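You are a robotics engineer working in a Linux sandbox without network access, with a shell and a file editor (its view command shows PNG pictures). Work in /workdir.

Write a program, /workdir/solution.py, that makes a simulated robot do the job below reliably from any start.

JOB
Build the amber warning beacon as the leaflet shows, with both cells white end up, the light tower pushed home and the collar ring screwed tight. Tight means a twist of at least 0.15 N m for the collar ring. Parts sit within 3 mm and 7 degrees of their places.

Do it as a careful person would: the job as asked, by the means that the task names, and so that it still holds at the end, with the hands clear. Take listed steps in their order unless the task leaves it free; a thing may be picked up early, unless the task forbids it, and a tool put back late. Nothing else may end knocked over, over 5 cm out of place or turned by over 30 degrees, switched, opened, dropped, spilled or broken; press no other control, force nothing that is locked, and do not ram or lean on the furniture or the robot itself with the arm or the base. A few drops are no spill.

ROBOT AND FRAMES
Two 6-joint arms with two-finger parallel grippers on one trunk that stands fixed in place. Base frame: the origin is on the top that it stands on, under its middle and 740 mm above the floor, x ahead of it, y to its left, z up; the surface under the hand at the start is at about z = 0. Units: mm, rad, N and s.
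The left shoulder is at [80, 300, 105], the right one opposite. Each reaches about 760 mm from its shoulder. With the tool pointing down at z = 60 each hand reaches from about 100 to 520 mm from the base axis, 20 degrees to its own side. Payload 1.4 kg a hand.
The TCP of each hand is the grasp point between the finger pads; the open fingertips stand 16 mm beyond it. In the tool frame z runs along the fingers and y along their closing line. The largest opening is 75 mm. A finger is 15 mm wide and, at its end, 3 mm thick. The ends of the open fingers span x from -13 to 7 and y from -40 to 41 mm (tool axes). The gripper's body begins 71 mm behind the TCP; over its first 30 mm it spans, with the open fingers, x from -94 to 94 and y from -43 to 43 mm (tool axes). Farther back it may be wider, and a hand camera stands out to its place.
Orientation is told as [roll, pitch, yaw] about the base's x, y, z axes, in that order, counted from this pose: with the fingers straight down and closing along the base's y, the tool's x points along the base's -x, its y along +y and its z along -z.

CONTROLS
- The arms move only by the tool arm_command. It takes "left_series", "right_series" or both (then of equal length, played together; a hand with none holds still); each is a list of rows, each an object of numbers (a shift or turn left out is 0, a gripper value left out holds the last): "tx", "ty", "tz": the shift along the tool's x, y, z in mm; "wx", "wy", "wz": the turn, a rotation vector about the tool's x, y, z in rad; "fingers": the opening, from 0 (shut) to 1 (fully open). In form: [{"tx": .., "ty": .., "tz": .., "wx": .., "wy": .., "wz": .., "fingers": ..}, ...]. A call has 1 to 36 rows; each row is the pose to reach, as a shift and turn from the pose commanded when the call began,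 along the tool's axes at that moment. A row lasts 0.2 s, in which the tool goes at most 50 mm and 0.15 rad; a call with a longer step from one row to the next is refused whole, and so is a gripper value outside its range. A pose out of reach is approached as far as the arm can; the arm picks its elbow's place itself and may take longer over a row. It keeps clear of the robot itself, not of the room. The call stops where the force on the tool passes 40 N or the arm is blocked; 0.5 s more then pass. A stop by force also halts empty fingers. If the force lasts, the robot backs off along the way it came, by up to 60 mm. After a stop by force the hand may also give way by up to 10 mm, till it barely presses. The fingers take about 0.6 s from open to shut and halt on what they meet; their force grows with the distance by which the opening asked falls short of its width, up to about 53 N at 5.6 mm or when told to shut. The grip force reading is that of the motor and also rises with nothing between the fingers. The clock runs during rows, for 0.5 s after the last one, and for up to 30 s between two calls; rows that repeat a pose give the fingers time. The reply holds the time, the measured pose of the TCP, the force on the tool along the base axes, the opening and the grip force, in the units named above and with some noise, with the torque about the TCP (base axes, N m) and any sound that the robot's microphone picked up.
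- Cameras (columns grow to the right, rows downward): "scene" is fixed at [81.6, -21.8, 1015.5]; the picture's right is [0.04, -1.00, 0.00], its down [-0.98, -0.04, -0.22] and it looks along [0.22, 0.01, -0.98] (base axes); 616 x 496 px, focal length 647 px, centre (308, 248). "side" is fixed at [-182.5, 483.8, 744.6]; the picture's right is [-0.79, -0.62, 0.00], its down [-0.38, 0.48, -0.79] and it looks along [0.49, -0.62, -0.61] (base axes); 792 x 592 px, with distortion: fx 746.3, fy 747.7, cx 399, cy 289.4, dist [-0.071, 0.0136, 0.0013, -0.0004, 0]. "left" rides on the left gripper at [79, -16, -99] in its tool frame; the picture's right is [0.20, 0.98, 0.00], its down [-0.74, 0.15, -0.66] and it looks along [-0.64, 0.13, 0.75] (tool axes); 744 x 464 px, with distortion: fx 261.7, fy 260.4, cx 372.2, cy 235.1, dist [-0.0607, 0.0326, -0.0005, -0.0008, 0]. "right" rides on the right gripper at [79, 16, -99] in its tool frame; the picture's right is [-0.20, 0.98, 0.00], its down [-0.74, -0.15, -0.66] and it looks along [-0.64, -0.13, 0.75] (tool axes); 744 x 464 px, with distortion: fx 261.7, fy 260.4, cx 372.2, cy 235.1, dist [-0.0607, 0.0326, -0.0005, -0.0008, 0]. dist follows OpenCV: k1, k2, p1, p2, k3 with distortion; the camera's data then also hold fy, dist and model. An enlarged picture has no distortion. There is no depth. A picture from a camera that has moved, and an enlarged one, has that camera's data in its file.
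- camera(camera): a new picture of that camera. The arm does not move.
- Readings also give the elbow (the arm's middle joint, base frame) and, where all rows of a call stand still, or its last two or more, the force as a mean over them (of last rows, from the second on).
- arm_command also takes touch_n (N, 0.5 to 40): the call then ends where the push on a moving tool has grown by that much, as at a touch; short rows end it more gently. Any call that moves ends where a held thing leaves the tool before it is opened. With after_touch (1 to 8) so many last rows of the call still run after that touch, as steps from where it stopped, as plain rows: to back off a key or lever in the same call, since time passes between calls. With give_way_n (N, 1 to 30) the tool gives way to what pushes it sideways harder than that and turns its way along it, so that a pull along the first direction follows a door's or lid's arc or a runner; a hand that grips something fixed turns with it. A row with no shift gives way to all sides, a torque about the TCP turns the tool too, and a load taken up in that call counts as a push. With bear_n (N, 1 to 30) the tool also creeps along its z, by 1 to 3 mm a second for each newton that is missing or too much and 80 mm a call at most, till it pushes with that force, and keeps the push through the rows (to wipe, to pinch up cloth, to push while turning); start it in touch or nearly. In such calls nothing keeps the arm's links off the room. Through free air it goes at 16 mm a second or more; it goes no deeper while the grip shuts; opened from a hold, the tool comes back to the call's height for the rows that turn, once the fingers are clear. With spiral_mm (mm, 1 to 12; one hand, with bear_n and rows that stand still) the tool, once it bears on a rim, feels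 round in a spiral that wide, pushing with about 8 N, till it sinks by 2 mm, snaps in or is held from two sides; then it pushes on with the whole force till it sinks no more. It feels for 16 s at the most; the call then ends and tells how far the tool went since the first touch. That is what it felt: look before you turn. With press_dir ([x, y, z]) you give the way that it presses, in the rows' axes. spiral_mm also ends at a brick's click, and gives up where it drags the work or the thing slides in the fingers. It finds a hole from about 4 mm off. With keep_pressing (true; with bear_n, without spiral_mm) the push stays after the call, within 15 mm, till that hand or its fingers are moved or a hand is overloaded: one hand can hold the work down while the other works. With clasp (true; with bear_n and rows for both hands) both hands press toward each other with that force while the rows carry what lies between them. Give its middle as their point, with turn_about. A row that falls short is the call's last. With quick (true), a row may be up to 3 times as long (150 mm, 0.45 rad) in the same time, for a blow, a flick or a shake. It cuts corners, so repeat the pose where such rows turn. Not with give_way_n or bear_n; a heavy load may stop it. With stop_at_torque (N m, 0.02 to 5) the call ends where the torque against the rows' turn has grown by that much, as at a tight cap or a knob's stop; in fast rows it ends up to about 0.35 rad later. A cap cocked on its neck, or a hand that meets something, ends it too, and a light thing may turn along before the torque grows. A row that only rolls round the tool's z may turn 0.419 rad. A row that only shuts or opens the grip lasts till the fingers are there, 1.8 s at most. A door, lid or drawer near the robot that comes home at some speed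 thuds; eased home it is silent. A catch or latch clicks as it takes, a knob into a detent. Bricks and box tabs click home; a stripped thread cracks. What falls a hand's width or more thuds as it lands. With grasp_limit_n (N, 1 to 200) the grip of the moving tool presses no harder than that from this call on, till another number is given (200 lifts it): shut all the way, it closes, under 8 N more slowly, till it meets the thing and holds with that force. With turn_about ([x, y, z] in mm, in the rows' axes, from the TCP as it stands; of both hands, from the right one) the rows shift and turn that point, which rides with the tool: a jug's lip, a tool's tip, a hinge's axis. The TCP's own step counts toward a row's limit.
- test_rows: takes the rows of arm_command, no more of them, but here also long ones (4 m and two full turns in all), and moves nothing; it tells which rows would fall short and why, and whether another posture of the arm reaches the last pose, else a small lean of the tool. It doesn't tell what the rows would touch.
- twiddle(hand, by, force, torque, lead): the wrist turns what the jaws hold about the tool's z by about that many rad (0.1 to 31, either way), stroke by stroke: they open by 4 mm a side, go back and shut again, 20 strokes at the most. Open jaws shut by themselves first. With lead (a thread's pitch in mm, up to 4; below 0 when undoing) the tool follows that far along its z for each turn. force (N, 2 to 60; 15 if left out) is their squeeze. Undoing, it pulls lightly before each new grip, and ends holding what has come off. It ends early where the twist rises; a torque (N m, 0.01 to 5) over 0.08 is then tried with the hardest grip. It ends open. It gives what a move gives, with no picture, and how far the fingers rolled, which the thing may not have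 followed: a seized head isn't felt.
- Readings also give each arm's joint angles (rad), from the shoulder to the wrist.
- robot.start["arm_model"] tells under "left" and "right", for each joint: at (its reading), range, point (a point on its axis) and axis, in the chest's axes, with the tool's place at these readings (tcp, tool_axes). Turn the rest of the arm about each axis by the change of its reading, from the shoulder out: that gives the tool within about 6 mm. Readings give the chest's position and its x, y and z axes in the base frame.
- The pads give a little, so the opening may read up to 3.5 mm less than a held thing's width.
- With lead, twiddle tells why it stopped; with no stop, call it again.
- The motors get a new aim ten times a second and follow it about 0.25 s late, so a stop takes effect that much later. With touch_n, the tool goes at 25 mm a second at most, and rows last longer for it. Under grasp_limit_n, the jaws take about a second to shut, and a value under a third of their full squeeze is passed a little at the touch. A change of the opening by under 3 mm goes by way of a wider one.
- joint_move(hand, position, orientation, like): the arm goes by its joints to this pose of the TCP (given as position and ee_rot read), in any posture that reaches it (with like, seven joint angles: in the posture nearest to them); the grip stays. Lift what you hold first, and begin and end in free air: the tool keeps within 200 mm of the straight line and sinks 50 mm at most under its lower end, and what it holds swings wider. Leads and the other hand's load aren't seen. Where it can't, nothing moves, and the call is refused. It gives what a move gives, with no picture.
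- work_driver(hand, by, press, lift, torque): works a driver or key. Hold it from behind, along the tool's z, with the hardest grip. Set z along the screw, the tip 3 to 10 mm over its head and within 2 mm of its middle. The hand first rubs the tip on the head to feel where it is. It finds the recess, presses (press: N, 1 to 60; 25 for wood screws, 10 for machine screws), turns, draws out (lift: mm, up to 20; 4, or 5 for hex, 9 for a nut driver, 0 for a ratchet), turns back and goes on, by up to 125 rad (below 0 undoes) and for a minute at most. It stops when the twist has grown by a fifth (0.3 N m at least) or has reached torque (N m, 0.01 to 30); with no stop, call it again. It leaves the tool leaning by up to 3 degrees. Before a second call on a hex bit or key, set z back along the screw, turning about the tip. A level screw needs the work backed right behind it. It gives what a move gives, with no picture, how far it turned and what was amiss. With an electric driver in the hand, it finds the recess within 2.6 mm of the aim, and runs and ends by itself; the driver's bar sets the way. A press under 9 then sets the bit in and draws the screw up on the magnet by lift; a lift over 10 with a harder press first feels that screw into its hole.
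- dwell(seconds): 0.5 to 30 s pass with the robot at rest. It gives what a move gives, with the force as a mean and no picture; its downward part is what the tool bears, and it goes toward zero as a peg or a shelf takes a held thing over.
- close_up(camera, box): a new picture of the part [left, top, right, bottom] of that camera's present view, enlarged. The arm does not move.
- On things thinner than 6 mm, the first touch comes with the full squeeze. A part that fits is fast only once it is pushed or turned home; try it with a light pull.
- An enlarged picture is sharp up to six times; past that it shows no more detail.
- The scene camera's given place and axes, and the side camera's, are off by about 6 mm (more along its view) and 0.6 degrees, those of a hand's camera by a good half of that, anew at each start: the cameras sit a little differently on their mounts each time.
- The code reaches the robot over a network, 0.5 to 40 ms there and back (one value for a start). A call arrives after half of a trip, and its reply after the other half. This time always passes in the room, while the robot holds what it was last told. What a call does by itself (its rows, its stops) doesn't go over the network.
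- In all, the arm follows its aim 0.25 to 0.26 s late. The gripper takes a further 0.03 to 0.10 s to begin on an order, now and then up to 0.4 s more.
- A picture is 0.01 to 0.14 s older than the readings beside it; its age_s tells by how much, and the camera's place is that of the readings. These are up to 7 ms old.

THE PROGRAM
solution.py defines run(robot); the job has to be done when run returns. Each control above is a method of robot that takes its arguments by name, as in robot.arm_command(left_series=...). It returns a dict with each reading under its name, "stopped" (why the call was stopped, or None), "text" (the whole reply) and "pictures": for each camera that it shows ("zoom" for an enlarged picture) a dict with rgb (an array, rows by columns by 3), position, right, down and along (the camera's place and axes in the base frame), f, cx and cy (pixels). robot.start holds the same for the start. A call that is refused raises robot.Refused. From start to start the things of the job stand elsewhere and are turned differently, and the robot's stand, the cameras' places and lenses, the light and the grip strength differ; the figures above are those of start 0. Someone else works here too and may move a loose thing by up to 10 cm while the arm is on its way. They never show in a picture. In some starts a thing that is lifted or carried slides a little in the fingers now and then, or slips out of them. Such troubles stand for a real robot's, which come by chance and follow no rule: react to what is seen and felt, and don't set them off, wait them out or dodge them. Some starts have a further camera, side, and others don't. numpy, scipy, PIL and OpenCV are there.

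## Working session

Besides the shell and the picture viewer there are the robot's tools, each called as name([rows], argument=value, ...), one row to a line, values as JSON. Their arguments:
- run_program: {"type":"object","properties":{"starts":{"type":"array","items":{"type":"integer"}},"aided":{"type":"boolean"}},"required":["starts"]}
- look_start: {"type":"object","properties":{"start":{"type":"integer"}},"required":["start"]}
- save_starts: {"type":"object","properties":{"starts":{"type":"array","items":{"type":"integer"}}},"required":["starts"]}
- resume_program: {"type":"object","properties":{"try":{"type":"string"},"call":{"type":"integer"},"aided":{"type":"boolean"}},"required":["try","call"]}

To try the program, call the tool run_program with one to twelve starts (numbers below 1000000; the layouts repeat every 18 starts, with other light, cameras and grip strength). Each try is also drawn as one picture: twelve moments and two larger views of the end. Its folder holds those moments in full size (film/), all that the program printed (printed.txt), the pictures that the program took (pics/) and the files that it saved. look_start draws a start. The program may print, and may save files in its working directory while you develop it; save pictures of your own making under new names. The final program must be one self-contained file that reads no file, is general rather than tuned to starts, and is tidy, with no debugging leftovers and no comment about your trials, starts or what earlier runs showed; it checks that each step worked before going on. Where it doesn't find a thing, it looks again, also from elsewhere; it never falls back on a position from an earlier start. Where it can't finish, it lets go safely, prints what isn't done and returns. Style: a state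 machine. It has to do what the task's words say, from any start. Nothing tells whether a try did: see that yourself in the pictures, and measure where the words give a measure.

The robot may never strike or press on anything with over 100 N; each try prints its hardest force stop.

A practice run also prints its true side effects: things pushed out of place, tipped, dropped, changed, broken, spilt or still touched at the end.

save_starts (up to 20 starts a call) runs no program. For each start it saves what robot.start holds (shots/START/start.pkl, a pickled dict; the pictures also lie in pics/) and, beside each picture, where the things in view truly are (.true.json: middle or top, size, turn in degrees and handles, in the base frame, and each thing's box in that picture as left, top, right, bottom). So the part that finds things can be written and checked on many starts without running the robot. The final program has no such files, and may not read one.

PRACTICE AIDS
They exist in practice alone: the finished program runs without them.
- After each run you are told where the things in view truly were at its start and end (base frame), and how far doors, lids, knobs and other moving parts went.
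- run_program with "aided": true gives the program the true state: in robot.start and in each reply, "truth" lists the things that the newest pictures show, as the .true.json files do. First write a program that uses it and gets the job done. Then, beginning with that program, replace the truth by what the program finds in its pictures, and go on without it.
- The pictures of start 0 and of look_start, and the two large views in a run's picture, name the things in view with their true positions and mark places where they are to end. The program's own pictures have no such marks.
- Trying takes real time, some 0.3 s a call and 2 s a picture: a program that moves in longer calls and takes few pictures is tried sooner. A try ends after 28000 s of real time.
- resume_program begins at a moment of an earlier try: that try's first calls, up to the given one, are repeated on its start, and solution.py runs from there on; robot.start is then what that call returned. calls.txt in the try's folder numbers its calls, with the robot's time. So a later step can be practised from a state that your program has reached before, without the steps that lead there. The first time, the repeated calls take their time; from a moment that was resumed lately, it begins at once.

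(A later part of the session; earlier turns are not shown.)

```bash
cd /workdir && cat src/00_head.py src/12_parts.py; cat exp/dev.py; cat build.sh sm.sh lg.sh
```

```text
"""Builds the amber warning beacon: cells, flasher board, light tower, seal ring, lens and collar ring.

Parts are found in the fixed cameras and then measured in enlarged hand-camera pictures by fitting their
outlines. The same pictures calibrate each arm, whose readings are some degrees off. A state machine takes the
leaflet's steps in order, looks at the result of each one, and repeats what did not work.
Units: mm, rad, N. Poses are 4 x 4 matrices in the base frame.
"""
import collections
import functools
import itertools

import cv2
import numpy as np
from scipy import ndimage

UP = np.array([0.0, 0.0, 1.0])
DEG = np.pi / 180


class Setback(Exception):
    """A step did not work out; the state machine looks again and decides what to repeat."""


class Missing(Setback):
    def __init__(self, part):
        super().__init__(f"the {part.kind} is not where it was expected")
        self.part = part


# ---------------------------------------------------------------- the parts, each in its own frame (z up, 0 at its foot)

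WELL_X, WELL_FLOOR, NECK_TOP = 9.2, 38.5, 53.3
POST_Y, POST_SHOULDER, POST_TIP = 14.4, 65.5, 74.0
SEAL_HEIGHT, SEAL_WALL, HOLDER_TOP = 3.5, 22.7, 16.0
SOCKET_TOP, TOWER_HALF, TOWER_HEIGHT, BLADE_LENGTH = 11.6, 6.3, 23.6, 8.1
BLADE_POINTS = np.array([(x, 0, z) for x in (-3.35, 3.35) for z in np.linspace(-1.5, -6, 8)])
SEAT_HEIGHTS = {"cell": WELL_FLOOR, "board": 66.0, "tower": 66.0 + SOCKET_TOP, "seal": 46.0, "lens": 50.0, "collar": 41.5}


def base_shape():
    edges = [Rim(29.75, 0, "dark", "up", "near"), Rim(29.75, 7.65, "dark", "in", "far"),
             Flank((29.75, 0), (29.75, 7.65), "dark"), Rim(27.2, 7.65, "yellow", "up", "near"),
             Flank((27.3, 15), (27.3, 32), "yellow"), Rim(24.65, 33, "yellow", "out", "near"),
             Flank((24.9, 38), (24.9, 43), "dark"), Rim(24.8, 44, "dark", "in", "far"),
             Rim(20.05, NECK_TOP, "dark", "in", "far"), Rim(20.05, NECK_TOP, "faint", "down", "near")]
    solids = [Tube(29.75, 0, 7.65), Tube(27.2, 0, 32.7), Tube(24.65, 0, 44), Tube(20.05, 0, NECK_TOP - 0.8)]
    for k in (-1, 1):
        well, post = (k * WELL_X, 0), (0, k * POST_Y)
        edges += [Rim(8.5, NECK_TOP, "faint", "in", "near", well, seen=ASLANT),
                  Rim(8.15, NECK_TOP - 0.8, "faint", "in", "far", well, seen=ASLANT),
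                  Rim(8.1, NECK_TOP, "light", "in", "near", well, seen=STEEP),
                  Flank((2.65, NECK_TOP), (2.65, POST_SHOULDER), "faint", post),
                  Flank((1.66, POST_SHOULDER), (1.66, 70.8), "dark", post),
                  Flank((1.66, 70.8), (0.4, POST_TIP), "dark", post)]
        solids += [Tube(2.65, 0, POST_SHOULDER, at=post), Tube(1.66, 0, 71, at=post), Tube(0.9, 0, POST_TIP, at=post)]
    return Shape(edges, solids, np.pi)


def cell_shape():
    return Shape([Rim(7.5, 0, "blue", "up", "near", seen=ABOVE), Flank((7.5, 0), (7.5, 18.1), "blue"),
                  Rim(7.75, 18.1, "blue", "down", "near"), Flank((7.75, 18.1), (7.75, 25.5), "white"),
                  Rim(7.55, 25.5, "white", "in", "far"), Rim(4.32, 25.5, "dark"), Rim(3.03, 26.6, "dark", "out"),
                  Rim(7.5, 0, "blue", "in", "far"), Rim(7.65, 25.3, "white", "down", "near", seen=BELOW)],
                 [Tube(7.5, 0, 25.5), Tube(2.9, 0, 26.6)])


def board_shape():
    socket = (-8.48, -6.0, 1.3), (8.48, 6.0, SOCKET_TOP)
    edges = caps((18.55, -0.2), (18.55, 1.3), "white") + box_outline(*socket, "dark")
    for y in (-POST_Y, POST_Y):
        edges += [Rim(3.25, 1.3, "yellow", at=(0, y), seen=ABOVE), Rim(2.3, 1.3, "yellow", "out", at=(0, y), seen=ABOVE),
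                  Rim(2.3, -0.2, "dark", at=(0, y), seen=BELOW)]
    return Shape(edges, [Tube(18.55, -0.3, 1.4), Box(*socket)], np.pi)


def tower_shape():
    """The foot of the tower is that of its white body; the blades reach below it."""
    body = (-TOWER_HALF, -TOWER_HALF, 0), (TOWER_HALF, TOWER_HALF, TOWER_HEIGHT)
    edges = box_outline(*body, "white")
    for quarter, z in itertools.product(range(4), (4.4, 11.8, 19.2)):
        turn = rot(UP * quarter * np.pi / 2)
        lamp = [(TOWER_HALF + 0.35, 2.57 * a, z + 2.57 * b) for a, b in ((-1, -1), (1, -1), (1, 1), (-1, 1))]
        edges += outline(lamp @ turn.T, "yellow", turn[:, 0])
    for x in (-3.35, 3.35):
        edges += [Line((x + k * 1.52, 0, 0), (x + k * 1.52, 0, 2 - BLADE_LENGTH), "yellow", (-k, 0, 0)) for k in (-1, 1)]
        edges += [Line((x - 0.4, 0, -BLADE_LENGTH), (x + 0.4, 0, -BLADE_LENGTH), "yellow", UP)]
    return Shape(edges, [Box(*body)], np.pi)


def seal_shape():
    return Shape([Rim(24.65, 0, "red", "up", "near"), Rim(24.5, SEAL_HEIGHT, "red", "in", "far"),
                  Rim(20.6, SEAL_HEIGHT, "red", "out", "near"), Rim(20.9, SEAL_HEIGHT, "light", "out", "far")],
                 [Tube(24.65, 0, SEAL_HEIGHT, 20.6)])


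def lens_shape():
    return Shape(caps((24.6, 0), (19.6, 58.7), "amber") + [Flank((22.2, 14), (21.25, 52), "amber")],
                 [Tube(24.8, 0, 2.5), Tube(21.2, 0, 55), Tube(19.3, 0, 58.2), Tube(12, 0, 62)])


def collar_shape():
    bore = [Rim(23.05, 19.5, "dark", "out", "near", seen=ABOVE), Rim(25.8, 0, "dark", "up", "far", seen=ABOVE),
            Rim(25.8, 0, "dark", "out", "near", seen=BELOW), Rim(23.05, 19.5, "dark", "out", seen=BELOW)]
    return Shape(caps((29.45, 0), (28.25, 19.5), "dark") + [Flank((29.25, 2), (29.25, 17.5), "dark")] + bore,
                 [Tube(29.2, 0, 17, 26.0), Tube(28.2, 17, 19.5, 23.05)])


def holder_shape():
    """The pink slab on whose boss the seal ring comes; the boss is at its origin."""
    slab = (-34, -36, 3), (110, 36, HOLDER_TOP)
    pockets = [Rim(8.1, HOLDER_TOP, "dark", at=(55.9, y)) for y in (-18, 18)]
    return Shape(box_outline(*slab, "red") + pockets, [Box((-36, -38, 0), (112, 38, 3)), Box(*slab), Tube(19.5, 0, 29.5)], 2 * np.pi)


def tipped(tilt, height, roll=0.0):
    return frame(UP * height, rot([tilt * DEG, 0, 0]) @ rot(UP * roll * DEG))


SHAPES = {"base": base_shape(), "cell": cell_shape(), "board": board_shape(), "tower": tower_shape(),
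          "seal": seal_shape(), "lens": lens_shape(), "collar": collar_shape(), "holder": holder_shape()}
# The ways in which things are laid out, and the further ways in which they may come to rest once they are disturbed.
POSTURES = {kind: [frame()] for kind in SHAPES} | {
    "cell": [frame(), tipped(90, 7.5)], "tower": [tipped(90, 6.65), tipped(90, 6.65, 90)], "seal": [frame(UP * 25), frame()]}
FALLEN = {"cell": [tipped(180, 26.6)], "board": [tipped(180, SOCKET_TOP)], "seal": [frame(UP * HOLDER_TOP)],
          "lens": [tipped(94, 24.8), tipped(180, 62)], "collar": [tipped(90, 29.3), tipped(180, 19.5)]}


# ---- practice hooks
import os, pickle, time, sys, traceback
from PIL import Image
np.set_printoptions(precision=2, suppress=True, linewidth=220)
LOG = open('log.txt', 'w'); DEV = dict(n=0, calls=0, t=0.0, views=[], link=None, rec=[])
os.makedirs('my', exist_ok=True)
class TooLong(Exception): pass
def log(*a): print('[%d %.0fs]' % (DEV['calls'], DEV['t']), *a, file=LOG, flush=True)
def tw(t): return '%s %s' % (np.asarray(t[:3]).round(2), (np.asarray(t[3:]) / DEG).round(1))
def ps(p): return '%s yaw %.1f tilt %.1f' % (p[:3, 3].round(1), yaw_of(p) / DEG, tilt_of(p) / DEG)
class Counting:
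    def __init__(s, robot): s.robot = robot; s.start = robot.start; s.Refused = robot.Refused
    def __getattr__(s, name):
        f = getattr(s.robot, name)
        def call(**k):
            r = f(**k); DEV['calls'] += 1; DEV['t'] = r.get('time_s', DEV['t'])
            if DEV['t'] > 1500: raise TooLong()
            if 'truth' in r: DEV['truth'] = r['truth']
            if name not in ('camera', 'close_up'):
                side = k.get('hand') or ('left' if 'left_series' in k else 'right')
                extra = {a: b for a, b in k.items() if not a.endswith('series')}
                txt = [l for l in r['text'].split('\n') if l and not l.startswith(('left_', 'right_', 'chest', 'time_s', 'truth', 'head pan')) and 'joints allow' not in l]
                log('  ', name[:3], side[0], len(k.get(side + '_series', [])), extra or '', 'F', r[side + '_force'], 'T', r[side + '_torque'], 'w', r[side + '_width'], r[side + '_gripper_force'], r['stopped'] or '', ' | '.join(txt)[:400])
            return r
        return call
def overlay(view, items, text):
    im = (255 * (view.rgb / 255) ** 0.7).astype(np.uint8).copy()
    for shape, pose, screens in items:
        view.screens = screens; t = Trace(view, shape, pose)
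        if not len(t.chosen): continue
        sc = view.scale(pose[:3, 3]); g, s = find_edges(view, t, max(.3 * sc, 2))
        for p, gg, ss in zip(t.pixels, g, s):
            ok = abs(gg) < max(.22 * sc, 1.2) and ss > .12
            cv2.circle(im, tuple(int(round(v * 16)) for v in p), 18, (0, 255, 0) if ok else (255, 0, 255), -1, cv2.LINE_AA, 4)
    cv2.putText(im, text, (4, im.shape[0] - 8), 0, .5, (255, 255, 0), 1, cv2.LINE_AA)
    return im
_find = find
def find(view, shape, pose, doubt):
    r = _find(view, shape, pose, doubt); kind = next((k for k, v in SHAPES.items() if v.edges[0] is shape.edges[0]), '?')
    DEV['views'].append((view, shape, r, list(view.screens), kind, pose, doubt))
    return r
_look = Hands.look
def look(self, arm, *parts, **k):
    DEV['views'] = []; q = arm.joints; tool = arm.pose; out = _look(self, arm, *parts, **k); V = DEV['views']
    name = '%03d_%s' % (DEV['calls'], '_'.join(p.kind for p in parts)); view = V[0][0]
    Image.fromarray(overlay(view, [(v[1], v[2].pose, v[3]) for v in V], name + ' ' + ' '.join('%.2f' % v[2].quality for v in V))).save('my/%s.jpg' % name, quality=85)
    DEV['rec'].append(dict(name=name, side=arm.side, q=q, tool=tool, opening=arm.opening, camera=view.pose, focal=view.focal, centre=view.centre, held=arm.held and arm.held.kind,
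                           fits=[dict(kind=v[4], pose=v[2].pose, quality=v[2].quality, expected=v[5], doubt=v[6]) for v in V], world=[(p.kind, p.pose, p.fitted) for p in self.world.parts]))
    for v in V: log('look', v[4], 'q %.2f n %d' % (v[2].quality, v[2].count), 'moved', tw(twist_to(v[5], v[2].pose)), 'sd', np.sqrt(np.diag(v[6]))[:3].round(1), '->', ps(v[2].pose))
    return out
Hands.look = look
def wrap(cls, name, show=None):
    f = getattr(cls, name)
    def g(self, *a, **k):
        log(name.upper(), *[getattr(x, 'kind', None) or getattr(x, 'side', None) or (x if isinstance(x, (int, float, str)) else '') for x in a])
        t0 = time.process_time(); r = f(self, *a, **k)
        if show: log(name, '=>', show(self, r), 'cpu %.1f' % (time.process_time() - t0))
        return r
    setattr(cls, name, g)
def dump(obj, tag):
    class P(pickle.Pickler):
        def persistent_id(s, o):
            if o is obj.hands.link: return ('link',)
            if isinstance(o, type) and o.__name__ in globals() and globals()[o.__name__] is o: return ('cls', o.__name__)
            if isinstance(o, Shape):
                for k, v in SHAPES.items():
                    if v is o: return ('shape', k)
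    obj.saved_reply = {k: v for k, v in obj.hands.link.reply.items() if k != 'pictures'}
    keep = obj.survey.views, obj.survey.finds, obj.setback; obj.survey.views, obj.survey.finds, obj.setback = [], [], None
    with open('state_%d.pkl' % DEV['calls'], 'wb') as f: P(f).dump(obj)
    obj.survey.views, obj.survey.finds, obj.setback = keep
    log('STATE', DEV['calls'], tag)
def undump(path, link):
    class U(pickle.Unpickler):
        def persistent_load(s, i): return link if i[0] == 'link' else globals()[i[1]] if i[0] == 'cls' else SHAPES[i[1]]
    DEV['calls'] = int(path.split('_')[-1][:-4])
    job = U(open(path, 'rb')).load()
    for arm in job.world.arms: arm.__dict__.setdefault('trail', [arm.idle]); arm.__dict__.setdefault('fell_short', False)
    return job
def shot(link, tag, P=None, half=40, cams=('side', 'scene')):
    for cam in cams:
        pic = link.camera(cam)
        if P is not None:
            v = View(pic); u = v.project(np.array(P, float)); h = max(half * v.scale(np.array(P, float)), v.size[1] / 12); w = h * v.size[0] / v.size[1]
            pic = link.close_up(cam, [u[0] - w, u[1] - h, u[0] + w, u[1] + h])
        Image.fromarray(pic['rgb']).save('my/%03d_%s_%s.png' % (DEV['calls'], tag, cam))
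for n in ('pick', 'insert', 'align', 'put_down', 'inspect', 'calibrate', 'centre_seal', 'straddle'): wrap(Hands, n)
wrap(Hands, 'press_home', lambda s, r: r)
wrap(Arm, 'find_fingers', lambda s, r: (len(s.mount_fixes), s.mount_fixes and tw(s.mount_fixes[-1])))
wrap(Hands, 'unseat'); wrap(Planner, 'unseating', lambda s, r: showplan(r)); wrap(Hands, 'enter'); wrap(Planner, 'righting', lambda s, r: showplan(r)); wrap(Hands, 'press_on')
def showplan(p): return p and (p.arm.side, np.round(p.grasp.family, 2).tolist(), 'skew %.0f' % (norm(twist_to(p.grasp.local, p.grasp.approach)[3:]) / DEG), p.release, p.spot is not None and ps(p.spot))
wrap(Planner, 'direct', lambda s, r: (round(r[0], 2), showplan(r[1]))); wrap(Planner, 'staged', lambda s, r: showplan(r)); wrap(Planner, 'site', lambda s, r: showplan(r))
wrap(Screwing, 'height', lambda s, r: '%.1f turned %.0f' % (r, s.turned / DEG)); wrap(Screwing, 'tighten', lambda s, r: r)
_turn = Screwing.turn
def turn(self, yaws, press):
    r = _turn(self, yaws, press); log('turn %.0f press %.0f lag %.3f twist %.3f z %.1f' % (yaws[-1] / DEG, press, r, self.twist(r), self.arm.pose[2, 3])); return r
Screwing.turn = turn
_scan = Survey.scan
def scan(self, camera, wide, marked, thorough):
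    t0 = time.process_time(); before = self.lost(); _scan(self, camera, wide, marked, thorough)
    if before: log('scan', camera, 'cpu %.0f' % (time.process_time() - t0), 'found', [(p.kind, *p.middle[:2].round().astype(int).tolist(), max([round(float(f[0]), 2) for f in self.finds if f[1] == p.kind and norm(middle_of(p.shape, f[2]) - p.middle) < 5], default=0)) for p in before if not p.lost], 'lost', [p.kind for p in self.world.parts if p.lost])
Survey.scan = scan
def state(name):
    f = getattr(Job, name)
    def g(self):
        if name in ('site', 'fetch', 'fit', 'screw', 'tighten', 'search', 'check', 'unseat', 'settle', 'right'): dump(self, name)
        log('==', name.upper(), self.due and self.due.kind)
        try: return f(self)
        except Setback as e: log('!! SETBACK', name, e, '|', ' < '.join('%s:%d' % (fr.name, fr.lineno) for fr in traceback.extract_tb(e.__traceback__)[::-1][:4])); raise
    g.__name__ = name; setattr(Job, name, g)
for n in ('search', 'measure', 'site', 'fetch', 'set_aside', 'fit', 'check', 'screw', 'tighten', 'recover', 'finish', 'settle', 'unseat', 'right'): state(n)
_target = Hands.target
def target(self, arm, part):
    t = _target(self, arm, part); e = twist_to(t, part.pose); ax = unit((part.pose[:3, 3] - arm.camera[:3, 3]) * [1, 1, 0])
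    log('  off %s away %.2f side %.2f h %.2f' % (part.kind, e[:3] @ ax, e[:3] @ np.cross(UP, ax), e[2]), (e[3:] / DEG).round(1)); return t
Hands.target = target
Part.disturbed = False
RESUME = None
def run(robot):
    try:
        if RESUME:
            job = undump(RESUME, Link(Counting(robot))); job.begin = job.decide
            job.hands.link.reply = {**job.saved_reply, **job.hands.link.reply}
        else: job = Job(Counting(robot))
        job.run()
    except Exception: log(traceback.format_exc()); print(traceback.format_exc()[-600:])
    pickle.dump(DEV['rec'], open('rec.pkl', 'wb')); log('END cpu %.0f' % time.process_time())
#!/bin/bash
# build.sh [dev file]: concatenates src into solution.py; a dev file is appended for practice runs
cd /workdir
cat src/[0-9]*.py | python -c "import sys;print(sys.stdin.read().rstrip())" > solution.py
for f in "$@"; do echo >> solution.py; echo >> solution.py; cat "$f" >> solution.py; done
python -m py_compile solution.py && wc -l solution.py
#!/bin/bash
# sm.sh run: setbacks and ends of all starts of a run
for d in $(ls -d runs/$1_start* | sort -t t -k3 -n); do k=${d##*start}; echo "--- $k (layout $((k%18))) $(tail -1 $d/log.txt | cut -c1-60) $(grep -o 'tighten => .\{5\}' $d/log.txt | tail -1) $(tail -1 $d/printed.txt | cut -c1-70)"; grep 'SETBACK\|Error' $d/log.txt | sed 's/!! SETBACK//; s/ < g:[0-9]*//g' | cut -c1-${2:-150} | head -${3:-8}; done
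#!/bin/bash
# lg.sh run start: the log without looks and arm calls
grep -v 'look \|  off \|FINGERS\|fingers =>\|ENTER\|  arm [rl]\|STATE\|ALIGN\|\] turn \|STRADDLE\|\] HEIGHT\|\] DIRECT\|\] PICK\|\] INSERT\|\] INSPECT\|== MEASURE' runs/$1_start$2/log.txt | cut -c1-200 | uniq | awk '{k=$0; sub(/^\[[0-9]* [0-9]*s\] /,"",k); if (!(seen[$0]++)) print}'
```

```bash
cd /workdir && ./build.sh exp/dev.py && cp -r src src_v058
```

```text
2677 solution.py
```

run_program(starts=[182,183,184,185,186,187,188,189,190,191,192,193])

```text
start 182: the program ran to its end; ended at 789 s after 532 calls; force stops 0; side effects: none; picture: runs/058_start182/film.png
truly, at the start (base frame, mm): beacon base middle [307.0, -328.0, 37.0], turned -73.0 degrees; blue cell middle [472.0, -148.0, 14.0], turned 168.0 degrees; blue cell middle [145.0, -485.0, 14.0], turned -76.0 degrees; round flasher board middle [353.0, -83.0, 6.0], turned -21.0 degrees; seal ring middle [296.0, -224.0, 27.0], turned 85.0 degrees; amber lens middle [265.0, -416.0, 31.0], turned 176.0 degrees; light tower middle [384.0, -449.0, 7.0], turned 46.0 degrees; collar ring middle [192.0, -312.0, 10.0], turned -55.0 degrees; parts holder middle [334.0, -228.0, 15.0], turned -95.0 degrees; red lens middle [388.0, 160.0, 22.0], turned -94.0 degrees; light bar base middle [273.0, 205.0, 16.0], turned -90.0 degrees; leaflet middle [539.0, -443.0, 133.0], turned -94.0 degrees; leaflet middle [617.0, 205.0, 133.0], turned -90.0 degrees; flasher board middle [416.0, 64.0, 21.0], turned -90.0 degrees; flasher board middle [372.0, 64.0, 21.0], turned -90.0 degrees; parts holder middle [393.0, 40.0, 10.0], turned -90.0 degrees
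truly, at the end (base frame, mm): beacon base middle [306.0, -329.0, 37.0], turned 176.0 degrees; blue cell middle [296.0, -328.0, 52.0], turned 111.0 degrees; round flasher board middle [305.0, -329.0, 72.0], turned 176.0 degrees; seal ring middle [306.0, -329.0, 48.0], turned 33.0 degrees; amber lens middle [305.0, -329.0, 81.0], turned 174.0 degrees; light tower middle [305.0, -329.0, 86.0], turned -4.0 degrees; collar ring middle [306.0, -329.0, 46.0], turned -161.0 degrees; speaker middle [273.0, 40.0, 9.0], turned 90.0 degrees; parts holder middle [334.0, -228.0, 15.0], turned -95.0 degrees; flasher board middle [372.0, 16.0, 21.0], turned -90.0 degrees; light bar base middle [273.0, 205.0, 16.0], turned -90.0 degrees; flasher board middle [372.0, 64.0, 21.0], turned -90.0 degrees; flasher board middle [416.0, 16.0, 21.0], turned -90.0 degrees; parts holder middle [393.0, 40.0, 10.0], turned -90.0 degrees; flasher board middle [416.0, 64.0, 21.0], turned -90.0 degrees; red lens middle [388.0, 160.0, 22.0], turned -94.0 degrees
The beacon is built.

start 183: the program ran to its end; ended at 746 s after 582 calls; force stops 0; side effects: none; picture: runs/058_start183/film.png
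truly, at the start (base frame, mm): beacon base middle [328.0, -146.0, 37.0], turned 92.0 degrees; blue cell middle [370.0, 102.0, 14.0], turned -176.0 degrees; blue cell middle [244.0, -148.0, 14.0], turned 56.0 degrees; round flasher board middle [199.0, -70.0, 6.0], turned -158.0 degrees; seal ring middle [159.0, 39.0, 27.0], turned 87.0 degrees; amber lens middle [269.0, -263.0, 31.0], turned -176.0 degrees; light tower middle [283.0, -77.0, 7.0], turned 19.0 degrees; collar ring middle [380.0, -62.0, 10.0], turned -4.0 degrees; flasher board middle [416.0, 314.0, 21.0], turned -90.0 degrees; flasher board middle [372.0, 314.0, 21.0], turned -90.0 degrees; flasher board middle [416.0, 266.0, 21.0], turned -90.0 degrees; flasher board middle [372.0, 266.0, 21.0], turned -90.0 degrees; parts holder middle [393.0, 290.0, 10.0], turned -90.0 degrees; red lens middle [388.0, 410.0, 22.0], turned -94.0 degrees; speaker middle [273.0, 290.0, 9.0], turned 90.0 degrees; light bar base middle [273.0, 455.0, 16.0], turned -90.0 degrees
truly, at the end (base frame, mm): beacon base middle [326.0, -178.0, 37.0], turned 150.0 degrees; blue cell middle [318.0, -174.0, 52.0], turned 124.0 degrees; blue cell middle [334.0, -183.0, 52.0], turned 13.0 degrees; round flasher board middle [326.0, -178.0, 72.0], turned 151.0 degrees; seal ring middle [326.0, -178.0, 48.0], turned 27.0 degrees; amber lens middle [326.0, -178.0, 81.0], turned 155.0 degrees; light tower middle [326.0, -178.0, 86.0], turned 151.0 degrees; collar ring middle [326.0, -178.0, 46.0], turned -45.0 degrees; light bar base middle [273.0, 455.0, 16.0], turned -90.0 degrees; speaker middle [273.0, 290.0, 9.0], turned 90.0 degrees; parts holder middle [197.0, 37.0, 15.0], turned -93.0 degrees; flasher board middle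 [372.0, 314.0, 21.0], turned -90.0 degrees; red lens middle [388.0, 410.0, 22.0], turned -94.0 degrees; flasher board middle [372.0, 266.0, 21.0], turned -90.0 degrees; parts holder middle [393.0, 290.0, 10.0], turned -90.0 degrees; flasher board middle [416.0, 314.0, 21.0], turned -90.0 degrees
The beacon is built.

start 184: the program ran to its end; ended at 692 s after 485 calls; force stops 0; side effects: none; picture: runs/058_start184/film.png
truly, at the start (base frame, mm): beacon base middle [288.0, -390.0, 37.0], turned 137.0 degrees; blue cell middle [388.0, -288.0, 14.0], turned -95.0 degrees; blue cell middle [441.0, -200.0, 14.0], turned -22.0 degrees; round flasher board middle [126.0, -475.0, 6.0], turned -49.0 degrees; seal ring middle [176.0, -189.0, 27.0], turned 79.0 degrees; amber lens middle [438.0, -446.0, 31.0], turned -165.0 degrees; light tower middle [205.0, -394.0, 7.0], turned -16.0 degrees; collar ring middle [382.0, -347.0, 10.0], turned 13.0 degrees; red lens middle [388.0, 160.0, 22.0], turned -94.0 degrees; light bar base middle [273.0, 205.0, 16.0], turned -90.0 degrees; leaflet middle [627.0, -333.0, 133.0], turned -87.0 degrees; leaflet middle [617.0, 205.0, 133.0], turned -90.0 degrees; parts holder middle [213.0, -196.0, 15.0], turned -101.0 degrees; flasher board middle [416.0, 64.0, 21.0], turned -90.0 degrees; flasher board middle [372.0, 64.0, 21.0], turned -90.0 degrees; parts holder middle [393.0, 40.0, 10.0], turned -90.0 degrees
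truly, at the end (base frame, mm): beacon base middle [283.0, -393.0, 37.0], turned 84.0 degrees; seal ring middle [283.0, -393.0, 48.0], turned -17.0 degrees; amber lens middle [283.0, -393.0, 81.0], turned 131.0 degrees; collar ring middle [283.0, -393.0, 46.0], turned -27.0 degrees; parts holder middle [213.0, -196.0, 15.0], turned -101.0 degrees; speaker middle [273.0, 40.0, 9.0], turned 90.0 degrees; flasher board middle [372.0, 16.0, 21.0], turned -90.0 degrees; light bar base middle [273.0, 205.0, 16.0], turned -90.0 degrees; flasher board middle [372.0, 64.0, 21.0], turned -90.0 degrees; flasher board middle [416.0, 16.0, 21.0], turned -90.0 degrees; parts holder middle [393.0, 40.0, 10.0], turned -90.0 degrees; flasher board middle [416.0, 64.0, 21.0], turned -90.0 degrees; red lens middle [388.0, 160.0, 22.0], turned -94.0 degrees; leaflet middle [617.0, 205.0, 133.0], turned -90.0 degrees
fetch: the collar is not where it was expected
measure: the collar is not where it was expected
The beacon is built.

start 185: the program ran to its end; ended at 762 s after 568 calls; force stops 0; side effects: none; picture: runs/058_start185/film.png
truly, at the start (base frame, mm): beacon base middle [360.0, -301.0, 37.0], turned -58.0 degrees; blue cell middle [356.0, 126.0, 14.0], turned -164.0 degrees; blue cell middle [248.0, -204.0, 14.0], turned -22.0 degrees; round flasher board middle [191.0, -325.0, 6.0], turned 57.0 degrees; seal ring middle [272.0, -75.0, 27.0], turned 74.0 degrees; amber lens middle [259.0, 49.0, 31.0], turned 130.0 degrees; light tower middle [302.0, -203.0, 7.0], turned -177.0 degrees; collar ring middle [167.0, -23.0, 10.0], turned -59.0 degrees; flasher board middle [416.0, 264.0, 21.0], turned -90.0 degrees; flasher board middle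 [372.0, 264.0, 21.0], turned -90.0 degrees; red lens middle [388.0, 360.0, 22.0], turned -94.0 degrees; parts holder middle [393.0, 240.0, 10.0], turned -90.0 degrees; flasher board middle [416.0, 216.0, 21.0], turned -90.0 degrees; flasher board middle [372.0, 216.0, 21.0], turned -90.0 degrees; speaker middle [273.0, 240.0, 9.0], turned 90.0 degrees; light bar base middle [273.0, 405.0, 16.0], turned -90.0 degrees
truly, at the end (base frame, mm): beacon base middle [333.0, -286.0, 37.0], turned 152.0 degrees; blue cell middle [325.0, -282.0, 52.0], turned 110.0 degrees; blue cell middle [340.0, -290.0, 52.0], turned -104.0 degrees; round flasher board middle [332.0, -286.0, 72.0], turned -28.0 degrees; seal ring middle [332.0, -286.0, 48.0], turned -23.0 degrees; amber lens middle [333.0, -287.0, 81.0], turned 3.0 degrees; light tower middle [332.0, -286.0, 86.0], turned -28.0 degrees; collar ring middle [333.0, -286.0, 46.0], turned 158.0 degrees; light bar base middle [273.0, 405.0, 16.0], turned -90.0 degrees; parts holder middle [308.0, -86.0, 15.0], turned -106.0 degrees; speaker middle [273.0, 240.0, 9.0], turned 90.0 degrees; red lens middle [388.0, 360.0, 22.0], turned -94.0 degrees; flasher board middle [372.0, 264.0, 21.0], turned -90.0 degrees; flasher board middle [372.0, 216.0, 21.0], turned -90.0 degrees; flasher board middle [416.0, 264.0, 21.0], turned -90.0 degrees; parts holder middle [393.0, 240.0, 10.0], turned -90.0 degrees
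fit: the cell does not go in
The beacon is built.

start 186: the program ran to its end; ended at 831 s after 571 calls; force stops 0; side effects: none; picture: runs/058_start186/film.png
truly, at the start (base frame, mm): beacon base middle [459.0, -239.0, 37.0], turned 70.0 degrees; blue cell middle [398.0, -25.0, 14.0], turned -90.0 degrees; blue cell middle [162.0, -396.0, 14.0], turned 36.0 degrees; round flasher board middle [353.0, -192.0, 6.0], turned -152.0 degrees; seal ring middle [198.0, -135.0, 27.0], turned 57.0 degrees; amber lens middle [466.0, -353.0, 31.0], turned -1.0 degrees; light tower middle [361.0, -98.0, 7.0], turned 37.0 degrees; collar ring middle [266.0, -402.0, 10.0], turned -126.0 degrees; red lens middle [388.0, 260.0, 22.0], turned -94.0 degrees; light bar base middle [273.0, 305.0, 16.0], turned -90.0 degrees; flasher board middle [416.0, 164.0, 21.0], turned -90.0 degrees; flasher board middle [372.0, 164.0, 21.0], turned -90.0 degrees; parts holder middle [393.0, 140.0, 10.0], turned -90.0 degrees; flasher board middle [416.0, 116.0, 21.0], turned -90.0 degrees; flasher board middle [372.0, 116.0, 21.0], turned -90.0 degrees; leaflet middle [617.0, 305.0, 133.0], turned -90.0 degrees
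truly, at the end (base frame, mm): beacon base middle [306.0, -304.0, 37.0], turned -29.0 degrees; blue cell middle [297.0, -299.0, 52.0], turned -133.0 degrees; blue cell middle [314.0, -308.0, 52.0], turned 66.0 degrees; round flasher board middle [306.0, -304.0, 72.0], turned 151.0 degrees; seal ring middle [306.0, -304.0, 48.0], turned -36.0 degrees; amber lens middle [305.0, -304.0, 81.0], turned -62.0 degrees; light tower middle [305.0, -304.0, 86.0], turned -29.0 degrees; collar ring middle [306.0, -304.0, 46.0], turned -165.0 degrees; parts holder middle [230.0, -156.0, 15.0], turned -123.0 degrees; light bar base middle [273.0, 305.0, 16.0], turned -90.0 degrees; red lens middle [388.0, 260.0, 22.0], turned -94.0 degrees; speaker middle [273.0, 140.0, 9.0], turned 90.0 degrees; flasher board middle [372.0, 116.0, 21.0], turned -90.0 degrees; flasher board middle [372.0, 164.0, 21.0], turned -90.0 degrees; flasher board middle [416.0, 116.0, 21.0], turned -90.0 degrees; parts holder middle [393.0, 140.0, 10.0], turned -90.0 degrees
fetch: the cell is not where it was expected
measure: the cell is not where it was expected
The beacon is built.

start 187: the program ran to its end; ended at 346 s after 185 calls; force stops 0; side effects: none; picture: runs/058_start187/film.png
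truly, at the start (base frame, mm): beacon base middle [420.0, -118.0, 37.0], turned -35.0 degrees; blue cell middle [96.0, 18.0, 14.0], turned -34.0 degrees; blue cell middle [225.0, -133.0, 14.0], turned 63.0 degrees; round flasher board middle [321.0, -121.0, 6.0], turned -158.0 degrees; seal ring middle [170.0, -31.0, 27.0], turned 101.0 degrees; amber lens middle [203.0, -269.0, 31.0], turned -96.0 degrees; light tower middle [269.0, -338.0, 7.0], turned -91.0 degrees; collar ring middle [291.0, -274.0, 10.0], turned -41.0 degrees; flasher board middle [416.0, 264.0, 21.0], turned -90.0 degrees; flasher board middle [372.0, 264.0, 21.0], turned -90.0 degrees; red lens middle [388.0, 360.0, 22.0], turned -94.0 degrees; parts holder middle [393.0, 240.0, 10.0], turned -90.0 degrees; flasher board middle [416.0, 216.0, 21.0], turned -90.0 degrees; flasher board middle [372.0, 216.0, 21.0], turned -90.0 degrees; speaker middle [273.0, 240.0, 9.0], turned 90.0 degrees; light bar base middle [273.0, 405.0, 16.0], turned -90.0 degrees
truly, at the end (base frame, mm): beacon base middle [262.0, -199.0, 37.0], turned -124.0 degrees; round flasher board middle [262.0, -199.0, 72.0], turned 57.0 degrees; seal ring middle [170.0, -31.0, 27.0], turned 101.0 degrees; amber lens middle [203.0, -269.0, 31.0], turned -96.0 degrees; light tower middle [193.0, -315.0, 7.0], turned -90.0 degrees; collar ring middle [291.0, -274.0, 10.0], turned -41.0 degrees; light bar base middle [273.0, 405.0, 16.0], turned -90.0 degrees; parts holder middle [208.0, -24.0, 15.0], turned -79.0 degrees; speaker middle [273.0, 240.0, 9.0], turned 90.0 degrees; red lens middle [388.0, 360.0, 22.0], turned -94.0 degrees; flasher board middle [372.0, 264.0, 21.0], turned -90.0 degrees; flasher board middle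 [372.0, 216.0, 21.0], turned -90.0 degrees; flasher board middle [416.0, 264.0, 21.0], turned -90.0 degrees; parts holder middle [393.0, 240.0, 10.0], turned -90.0 degrees; flasher board middle [416.0, 216.0, 21.0], turned -90.0 degrees; leaflet middle [606.0, -212.0, 133.0], turned -95.0 degrees
fetch: the tower is not where it was expected
measure: the tower is not where it was expected
fetch: no way to take the tower to its place
fetch: no way to take the tower to its place
fetch: no way to take the tower to its place
fetch: no way to take the tower to its place
fetch: no way to take the tower to its place
Not done: fitting the tower, fitting the seal, fitting the lens, fitting the collar, tightening the collar

start 188: the program ran to its end; ended at 665 s after 455 calls; force stops 0; side effects: none; picture: runs/058_start188/film.png
truly, at the start (base frame, mm): beacon base middle [322.0, -202.0, 37.0], turned -96.0 degrees; blue cell middle [422.0, -50.0, 14.0], turned 58.0 degrees; blue cell middle [158.0, -158.0, 14.0], turned -119.0 degrees; round flasher board middle [138.0, -212.0, 6.0], turned 114.0 degrees; seal ring middle [285.0, -30.0, 27.0], turned 86.0 degrees; amber lens middle [330.0, -328.0, 31.0], turned -13.0 degrees; light tower middle [238.0, -151.0, 7.0], turned -151.0 degrees; collar ring middle [147.0, -47.0, 10.0], turned 50.0 degrees; flasher board middle [416.0, 264.0, 21.0], turned -90.0 degrees; flasher board middle [372.0, 264.0, 21.0], turned -90.0 degrees; red lens middle [388.0, 360.0, 22.0], turned -94.0 degrees; parts holder middle [393.0, 240.0, 10.0], turned -90.0 degrees; flasher board middle [416.0, 216.0, 21.0], turned -90.0 degrees; flasher board middle [372.0, 216.0, 21.0], turned -90.0 degrees; speaker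 middle [273.0, 240.0, 9.0], turned 90.0 degrees; light bar base middle [273.0, 405.0, 16.0], turned -90.0 degrees
truly, at the end (base frame, mm): beacon base middle [228.0, -226.0, 37.0], turned 141.0 degrees; blue cell middle [235.0, -232.0, 52.0], turned -164.0 degrees; round flasher board middle [229.0, -226.0, 72.0], turned -39.0 degrees; amber lens middle [228.0, -226.0, 81.0], turned -7.0 degrees; light tower middle [229.0, -226.0, 86.0], turned 141.0 degrees; collar ring middle [228.0, -226.0, 46.0], turned -33.0 degrees; light bar base middle [273.0, 405.0, 16.0], turned -90.0 degrees; parts holder middle [323.0, -32.0, 15.0], turned -94.0 degrees; speaker middle [273.0, 240.0, 9.0], turned 90.0 degrees; red lens middle [388.0, 360.0, 22.0], turned -94.0 degrees; flasher board middle [372.0, 264.0, 21.0], turned -90.0 degrees; flasher board middle [372.0, 216.0, 21.0], turned -90.0 degrees; flasher board middle [416.0, 264.0, 21.0], turned -90.0 degrees; parts holder middle [393.0, 240.0, 10.0], turned -90.0 degrees; flasher board middle [416.0, 216.0, 21.0], turned -90.0 degrees; leaflet middle [603.0, -258.0, 133.0], turned -97.0 degrees
measure: the base is not where it was expected
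fetch: the right arm did not get there: it fell short
The beacon is built.

start 189: the program ran to its end; ended at 738 s after 529 calls; force stops 0; side effects: none; picture: runs/058_start189/film.png
truly, at the start (base frame, mm): beacon base middle [317.0, -138.0, 37.0], turned -111.0 degrees; blue cell middle [264.0, 166.0, 14.0], turned 144.0 degrees; blue cell middle [341.0, -36.0, 14.0], turned 137.0 degrees; round flasher board middle [438.0, -81.0, 6.0], turned 163.0 degrees; seal ring middle [278.0, 51.0, 27.0], turned 86.0 degrees; amber lens middle [133.0, -66.0, 31.0], turned -124.0 degrees; light tower middle [177.0, 40.0, 7.0], turned -35.0 degrees; collar ring middle [364.0, -303.0, 10.0], turned 18.0 degrees; flasher board middle [416.0, 314.0, 21.0], turned -90.0 degrees; flasher board middle [372.0, 314.0, 21.0], turned -90.0 degrees; flasher board middle [416.0, 266.0, 21.0], turned -90.0 degrees; flasher board middle [372.0, 266.0, 21.0], turned -90.0 degrees; parts holder middle [393.0, 290.0, 10.0], turned -90.0 degrees; red lens middle [388.0, 410.0, 22.0], turned -94.0 degrees; speaker middle [273.0, 290.0, 9.0], turned 90.0 degrees; light bar base middle [273.0, 455.0, 16.0], turned -90.0 degrees
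truly, at the end (base frame, mm): beacon base middle [313.0, -146.0, 37.0], turned 160.0 degrees; blue cell middle [322.0, -148.0, 52.0], turned 7.0 degrees; blue cell middle [304.0, -142.0, 52.0], turned -8.0 degrees; round flasher board middle [313.0, -145.0, 72.0], turned -21.0 degrees; seal ring middle [314.0, -146.0, 48.0], turned -5.0 degrees; amber lens middle [314.0, -145.0, 81.0], turned 108.0 degrees; light tower middle [313.0, -145.0, 86.0], turned -21.0 degrees; collar ring middle [313.0, -146.0, 46.0], turned -42.0 degrees; light bar base middle [273.0, 455.0, 16.0], turned -90.0 degrees; speaker middle [273.0, 290.0, 9.0], turned 90.0 degrees; flasher board middle [372.0, 314.0, 21.0], turned -90.0 degrees; red lens middle [388.0, 410.0, 22.0], turned -94.0 degrees; flasher board middle [372.0, 266.0, 21.0], turned -90.0 degrees; parts holder middle [393.0, 290.0, 10.0], turned -90.0 degrees; flasher board middle [416.0, 314.0, 21.0], turned -90.0 degrees; flasher board middle [416.0, 266.0, 21.0], turned -90.0 degrees
fetch: the cell is not where it was expected
measure: the cell is not where it was expected
fetch: the seal is not where it was expected
fetch: the seal is not where it was expected
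fetch: the seal is not where it was expected
The beacon is built.

start 190: the program ran to its end; ended at 666 s after 502 calls; force stops 0; side effects: none; picture: runs/058_start190/film.png
truly, at the start (base frame, mm): beacon base middle [203.0, -420.0, 37.0], turned 20.0 degrees; blue cell middle [363.0, -70.0, 14.0], turned -124.0 degrees; blue cell middle [228.0, -169.0, 14.0], turned -173.0 degrees; round flasher board middle [380.0, -324.0, 6.0], turned 123.0 degrees; seal ring middle [304.0, -168.0, 27.0], turned 61.0 degrees; amber lens middle [302.0, -306.0, 31.0], turned 14.0 degrees; light tower middle [339.0, -447.0, 7.0], turned -161.0 degrees; collar ring middle [410.0, -428.0, 10.0], turned -65.0 degrees; red lens middle [388.0, 260.0, 22.0], turned -94.0 degrees; light bar base middle [273.0, 305.0, 16.0], turned -90.0 degrees; flasher board middle [416.0, 164.0, 21.0], turned -90.0 degrees; flasher board middle [372.0, 164.0, 21.0], turned -90.0 degrees; parts holder middle [338.0, -187.0, 15.0], turned -119.0 degrees; parts holder middle [393.0, 140.0, 10.0], turned -90.0 degrees; flasher board middle [416.0, 116.0, 21.0], turned -90.0 degrees; flasher board middle [372.0, 116.0, 21.0], turned -90.0 degrees
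truly, at the end (base frame, mm): beacon base middle [238.0, -399.0, 37.0], turned -161.0 degrees; blue cell middle [229.0, -402.0, 52.0], turned 60.0 degrees; blue cell middle [246.0, -397.0, 52.0], turned 6.0 degrees; round flasher board middle [237.0, -400.0, 72.0], turned 19.0 degrees; seal ring middle [238.0, -399.0, 48.0], turned -88.0 degrees; amber lens middle [238.0, -399.0, 81.0], turned -116.0 degrees; light tower middle [237.0, -400.0, 86.0], turned 19.0 degrees; collar ring middle [238.0, -399.0, 46.0], turned 170.0 degrees; light bar base middle [273.0, 305.0, 16.0], turned -90.0 degrees; parts holder middle [338.0, -187.0, 15.0], turned -119.0 degrees; red lens middle [388.0, 260.0, 22.0], turned -94.0 degrees; speaker middle [273.0, 140.0, 9.0], turned 90.0 degrees; flasher board middle [372.0, 116.0, 21.0], turned -90.0 degrees; flasher board middle [372.0, 164.0, 21.0], turned -90.0 degrees; flasher board middle [416.0, 116.0, 21.0], turned -90.0 degrees; parts holder middle [393.0, 140.0, 10.0], turned -90.0 degrees
The beacon is built.

start 191: the program ran to its end; ended at 875 s after 666 calls; force stops 0; side effects: none; picture: runs/058_start191/film.png
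truly, at the start (base frame, mm): beacon base middle [189.0, 53.0, 37.0], turned -11.0 degrees; blue cell middle [436.0, 44.0, 8.0], turned -112.0 degrees; blue cell middle [233.0, -125.0, 14.0], turned -174.0 degrees; round flasher board middle [169.0, -106.0, 6.0], turned -167.0 degrees; seal ring middle [299.0, 57.0, 27.0], turned 69.0 degrees; amber lens middle [446.0, -80.0, 31.0], turned 43.0 degrees; light tower middle [349.0, -134.0, 7.0], turned -100.0 degrees; collar ring middle [340.0, -247.0, 10.0], turned -135.0 degrees; flasher board middle [416.0, 314.0, 21.0], turned -90.0 degrees; flasher board middle [372.0, 314.0, 21.0], turned -90.0 degrees; flasher board middle [416.0, 266.0, 21.0], turned -90.0 degrees; flasher board middle [372.0, 266.0, 21.0], turned -90.0 degrees; parts holder middle [393.0, 290.0, 10.0], turned -90.0 degrees; red lens middle [388.0, 410.0, 22.0], turned -94.0 degrees; speaker middle [273.0, 290.0, 9.0], turned 90.0 degrees; light bar base middle [273.0, 455.0, 16.0], turned -90.0 degrees
truly, at the end (base frame, mm): beacon base middle [239.0, -48.0, 37.0], turned 14.0 degrees; blue cell middle [248.0, -46.0, 52.0], turned 70.0 degrees; blue cell middle [230.0, -50.0, 52.0], turned -163.0 degrees; round flasher board middle [240.0, -48.0, 72.0], turned -166.0 degrees; seal ring middle [239.0, -47.0, 48.0], turned 9.0 degrees; amber lens middle [239.0, -48.0, 81.0], turned 44.0 degrees; light tower middle [241.0, -47.0, 86.0], turned -166.0 degrees; collar ring middle [239.0, -48.0, 46.0], turned -114.0 degrees; light bar base middle [273.0, 455.0, 16.0], turned -90.0 degrees; speaker middle [273.0, 290.0, 9.0], turned 90.0 degrees; flasher board middle [372.0, 314.0, 21.0], turned -90.0 degrees; red lens middle [388.0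, 410.0, 22.0], turned -94.0 degrees; flasher board middle [372.0, 266.0, 21.0], turned -90.0 degrees; parts holder middle [393.0, 290.0, 10.0], turned -90.0 degrees; flasher board middle [416.0, 314.0, 21.0], turned -90.0 degrees; flasher board middle [416.0, 266.0, 21.0], turned -90.0 degrees
fit: the cell does not go in
The beacon is built.

start 192: the program ran to its end; ended at 786 s after 576 calls; force stops 0; side effects: none; picture: runs/058_start192/film.png
truly, at the start (base frame, mm): beacon base middle [117.0, -79.0, 37.0], turned 169.0 degrees; blue cell middle [458.0, 19.0, 14.0], turned 76.0 degrees; blue cell middle [446.0, -56.0, 14.0], turned -100.0 degrees; round flasher board middle [414.0, -193.0, 6.0], turned -147.0 degrees; seal ring middle [301.0, -13.0, 27.0], turned 58.0 degrees; amber lens middle [339.0, -240.0, 31.0], turned 75.0 degrees; light tower middle [304.0, -339.0, 7.0], turned 45.0 degrees; collar ring middle [209.0, -226.0, 10.0], turned -74.0 degrees; red lens middle [388.0, 310.0, 22.0], turned -94.0 degrees; flasher board middle [416.0, 214.0, 21.0], turned -90.0 degrees; flasher board middle [372.0, 214.0, 21.0], turned -90.0 degrees; parts holder middle [393.0, 190.0, 10.0], turned -90.0 degrees; flasher board middle [416.0, 166.0, 21.0], turned -90.0 degrees; flasher board middle [372.0, 166.0, 21.0], turned -90.0 degrees; light bar base middle [273.0, 355.0, 16.0], turned -90.0 degrees; speaker middle [273.0, 190.0, 9.0], turned 90.0 degrees
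truly, at the end (base frame, mm): beacon base middle [239.0, -98.0, 37.0], turned 158.0 degrees; blue cell middle [230.0, -95.0, 52.0], turned 40.0 degrees; blue cell middle [247.0, -102.0, 52.0], turned -16.0 degrees; seal ring middle [239.0, -98.0, 48.0], turned 31.0 degrees; amber lens middle [239.0, -98.0, 81.0], turned 63.0 degrees; light tower middle [239.0, -98.0, 86.0], turned 158.0 degrees; collar ring middle [239.0, -98.0, 46.0], turned -76.0 degrees; light bar base middle [273.0, 355.0, 16.0], turned -90.0 degrees; red lens middle [388.0, 310.0, 22.0], turned -94.0 degrees; speaker middle [273.0, 190.0, 9.0], turned 90.0 degrees; flasher board middle [372.0, 214.0, 21.0], turned -90.0 degrees; flasher board middle [416.0, 214.0, 21.0], turned -90.0 degrees; flasher board middle [372.0, 166.0, 21.0], turned -90.0 degrees; parts holder middle [393.0, 190.0, 10.0], turned -90.0 degrees; parts holder middle [333.0, -33.0, 15.0], turned -122.0 degrees; flasher board middle [416.0, 166.0, 21.0], turned -90.0 degrees
The beacon is built.

start 193: the program ran to its end; ended at 642 s after 449 calls; force stops 0; side effects: none; picture: runs/058_start193/film.png
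truly, at the start (base frame, mm): beacon base middle [246.0, -72.0, 37.0], turned -15.0 degrees; blue cell middle [241.0, 163.0, 14.0], turned -128.0 degrees; blue cell middle [70.0, 50.0, 14.0], turned -46.0 degrees; round flasher board middle [349.0, -51.0, 6.0], turned -165.0 degrees; seal ring middle [219.0, 54.0, 27.0], turned 93.0 degrees; amber lens middle [94.0, -39.0, 31.0], turned 94.0 degrees; light tower middle [152.0, -189.0, 7.0], turned 21.0 degrees; collar ring middle [268.0, -207.0, 10.0], turned 127.0 degrees; flasher board middle [316.0, 314.0, 21.0], turned -90.0 degrees; flasher board middle [316.0, 266.0, 21.0], turned -90.0 degrees; parts holder middle [293.0, 290.0, 10.0], turned -90.0 degrees; flasher board middle [272.0, 314.0, 21.0], turned -90.0 degrees; flasher board middle [272.0, 266.0, 21.0], turned -90.0 degrees; red lens middle [288.0, 410.0, 22.0], turned -94.0 degrees; leaflet middle [517.0, 455.0, 133.0], turned -90.0 degrees; leaflet middle [517.0, -118.0, 133.0], turned -90.0 degrees
truly, at the end (base frame, mm): beacon base middle [237.0, -131.0, 37.0], turned -10.0 degrees; blue cell middle [246.0, -133.0, 52.0], turned 176.0 degrees; blue cell middle [228.0, -130.0, 52.0], turned 102.0 degrees; round flasher board middle [237.0, -131.0, 72.0], turned 170.0 degrees; seal ring middle [237.0, -131.0, 48.0], turned 28.0 degrees; amber lens middle [236.0, -131.0, 81.0], turned 81.0 degrees; light tower middle [239.0, -132.0, 86.0], turned 170.0 degrees; collar ring middle [237.0, -131.0, 46.0], turned 152.0 degrees; red lens middle [288.0, 410.0, 22.0], turned -94.0 degrees; flasher board middle [272.0, 314.0, 21.0], turned -90.0 degrees; light bar base middle [173.0, 455.0, 16.0], turned -90.0 degrees; speaker middle [173.0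, 290.0, 9.0], turned 90.0 degrees; flasher board middle [316.0, 314.0, 21.0], turned -90.0 degrees; flasher board middle [272.0, 266.0, 21.0], turned -90.0 degrees; parts holder middle [293.0, 290.0, 10.0], turned -90.0 degrees; flasher board middle [316.0, 266.0, 21.0], turned -90.0 degrees
fetch: the right arm did not get there: it fell short
The beacon is built.
```

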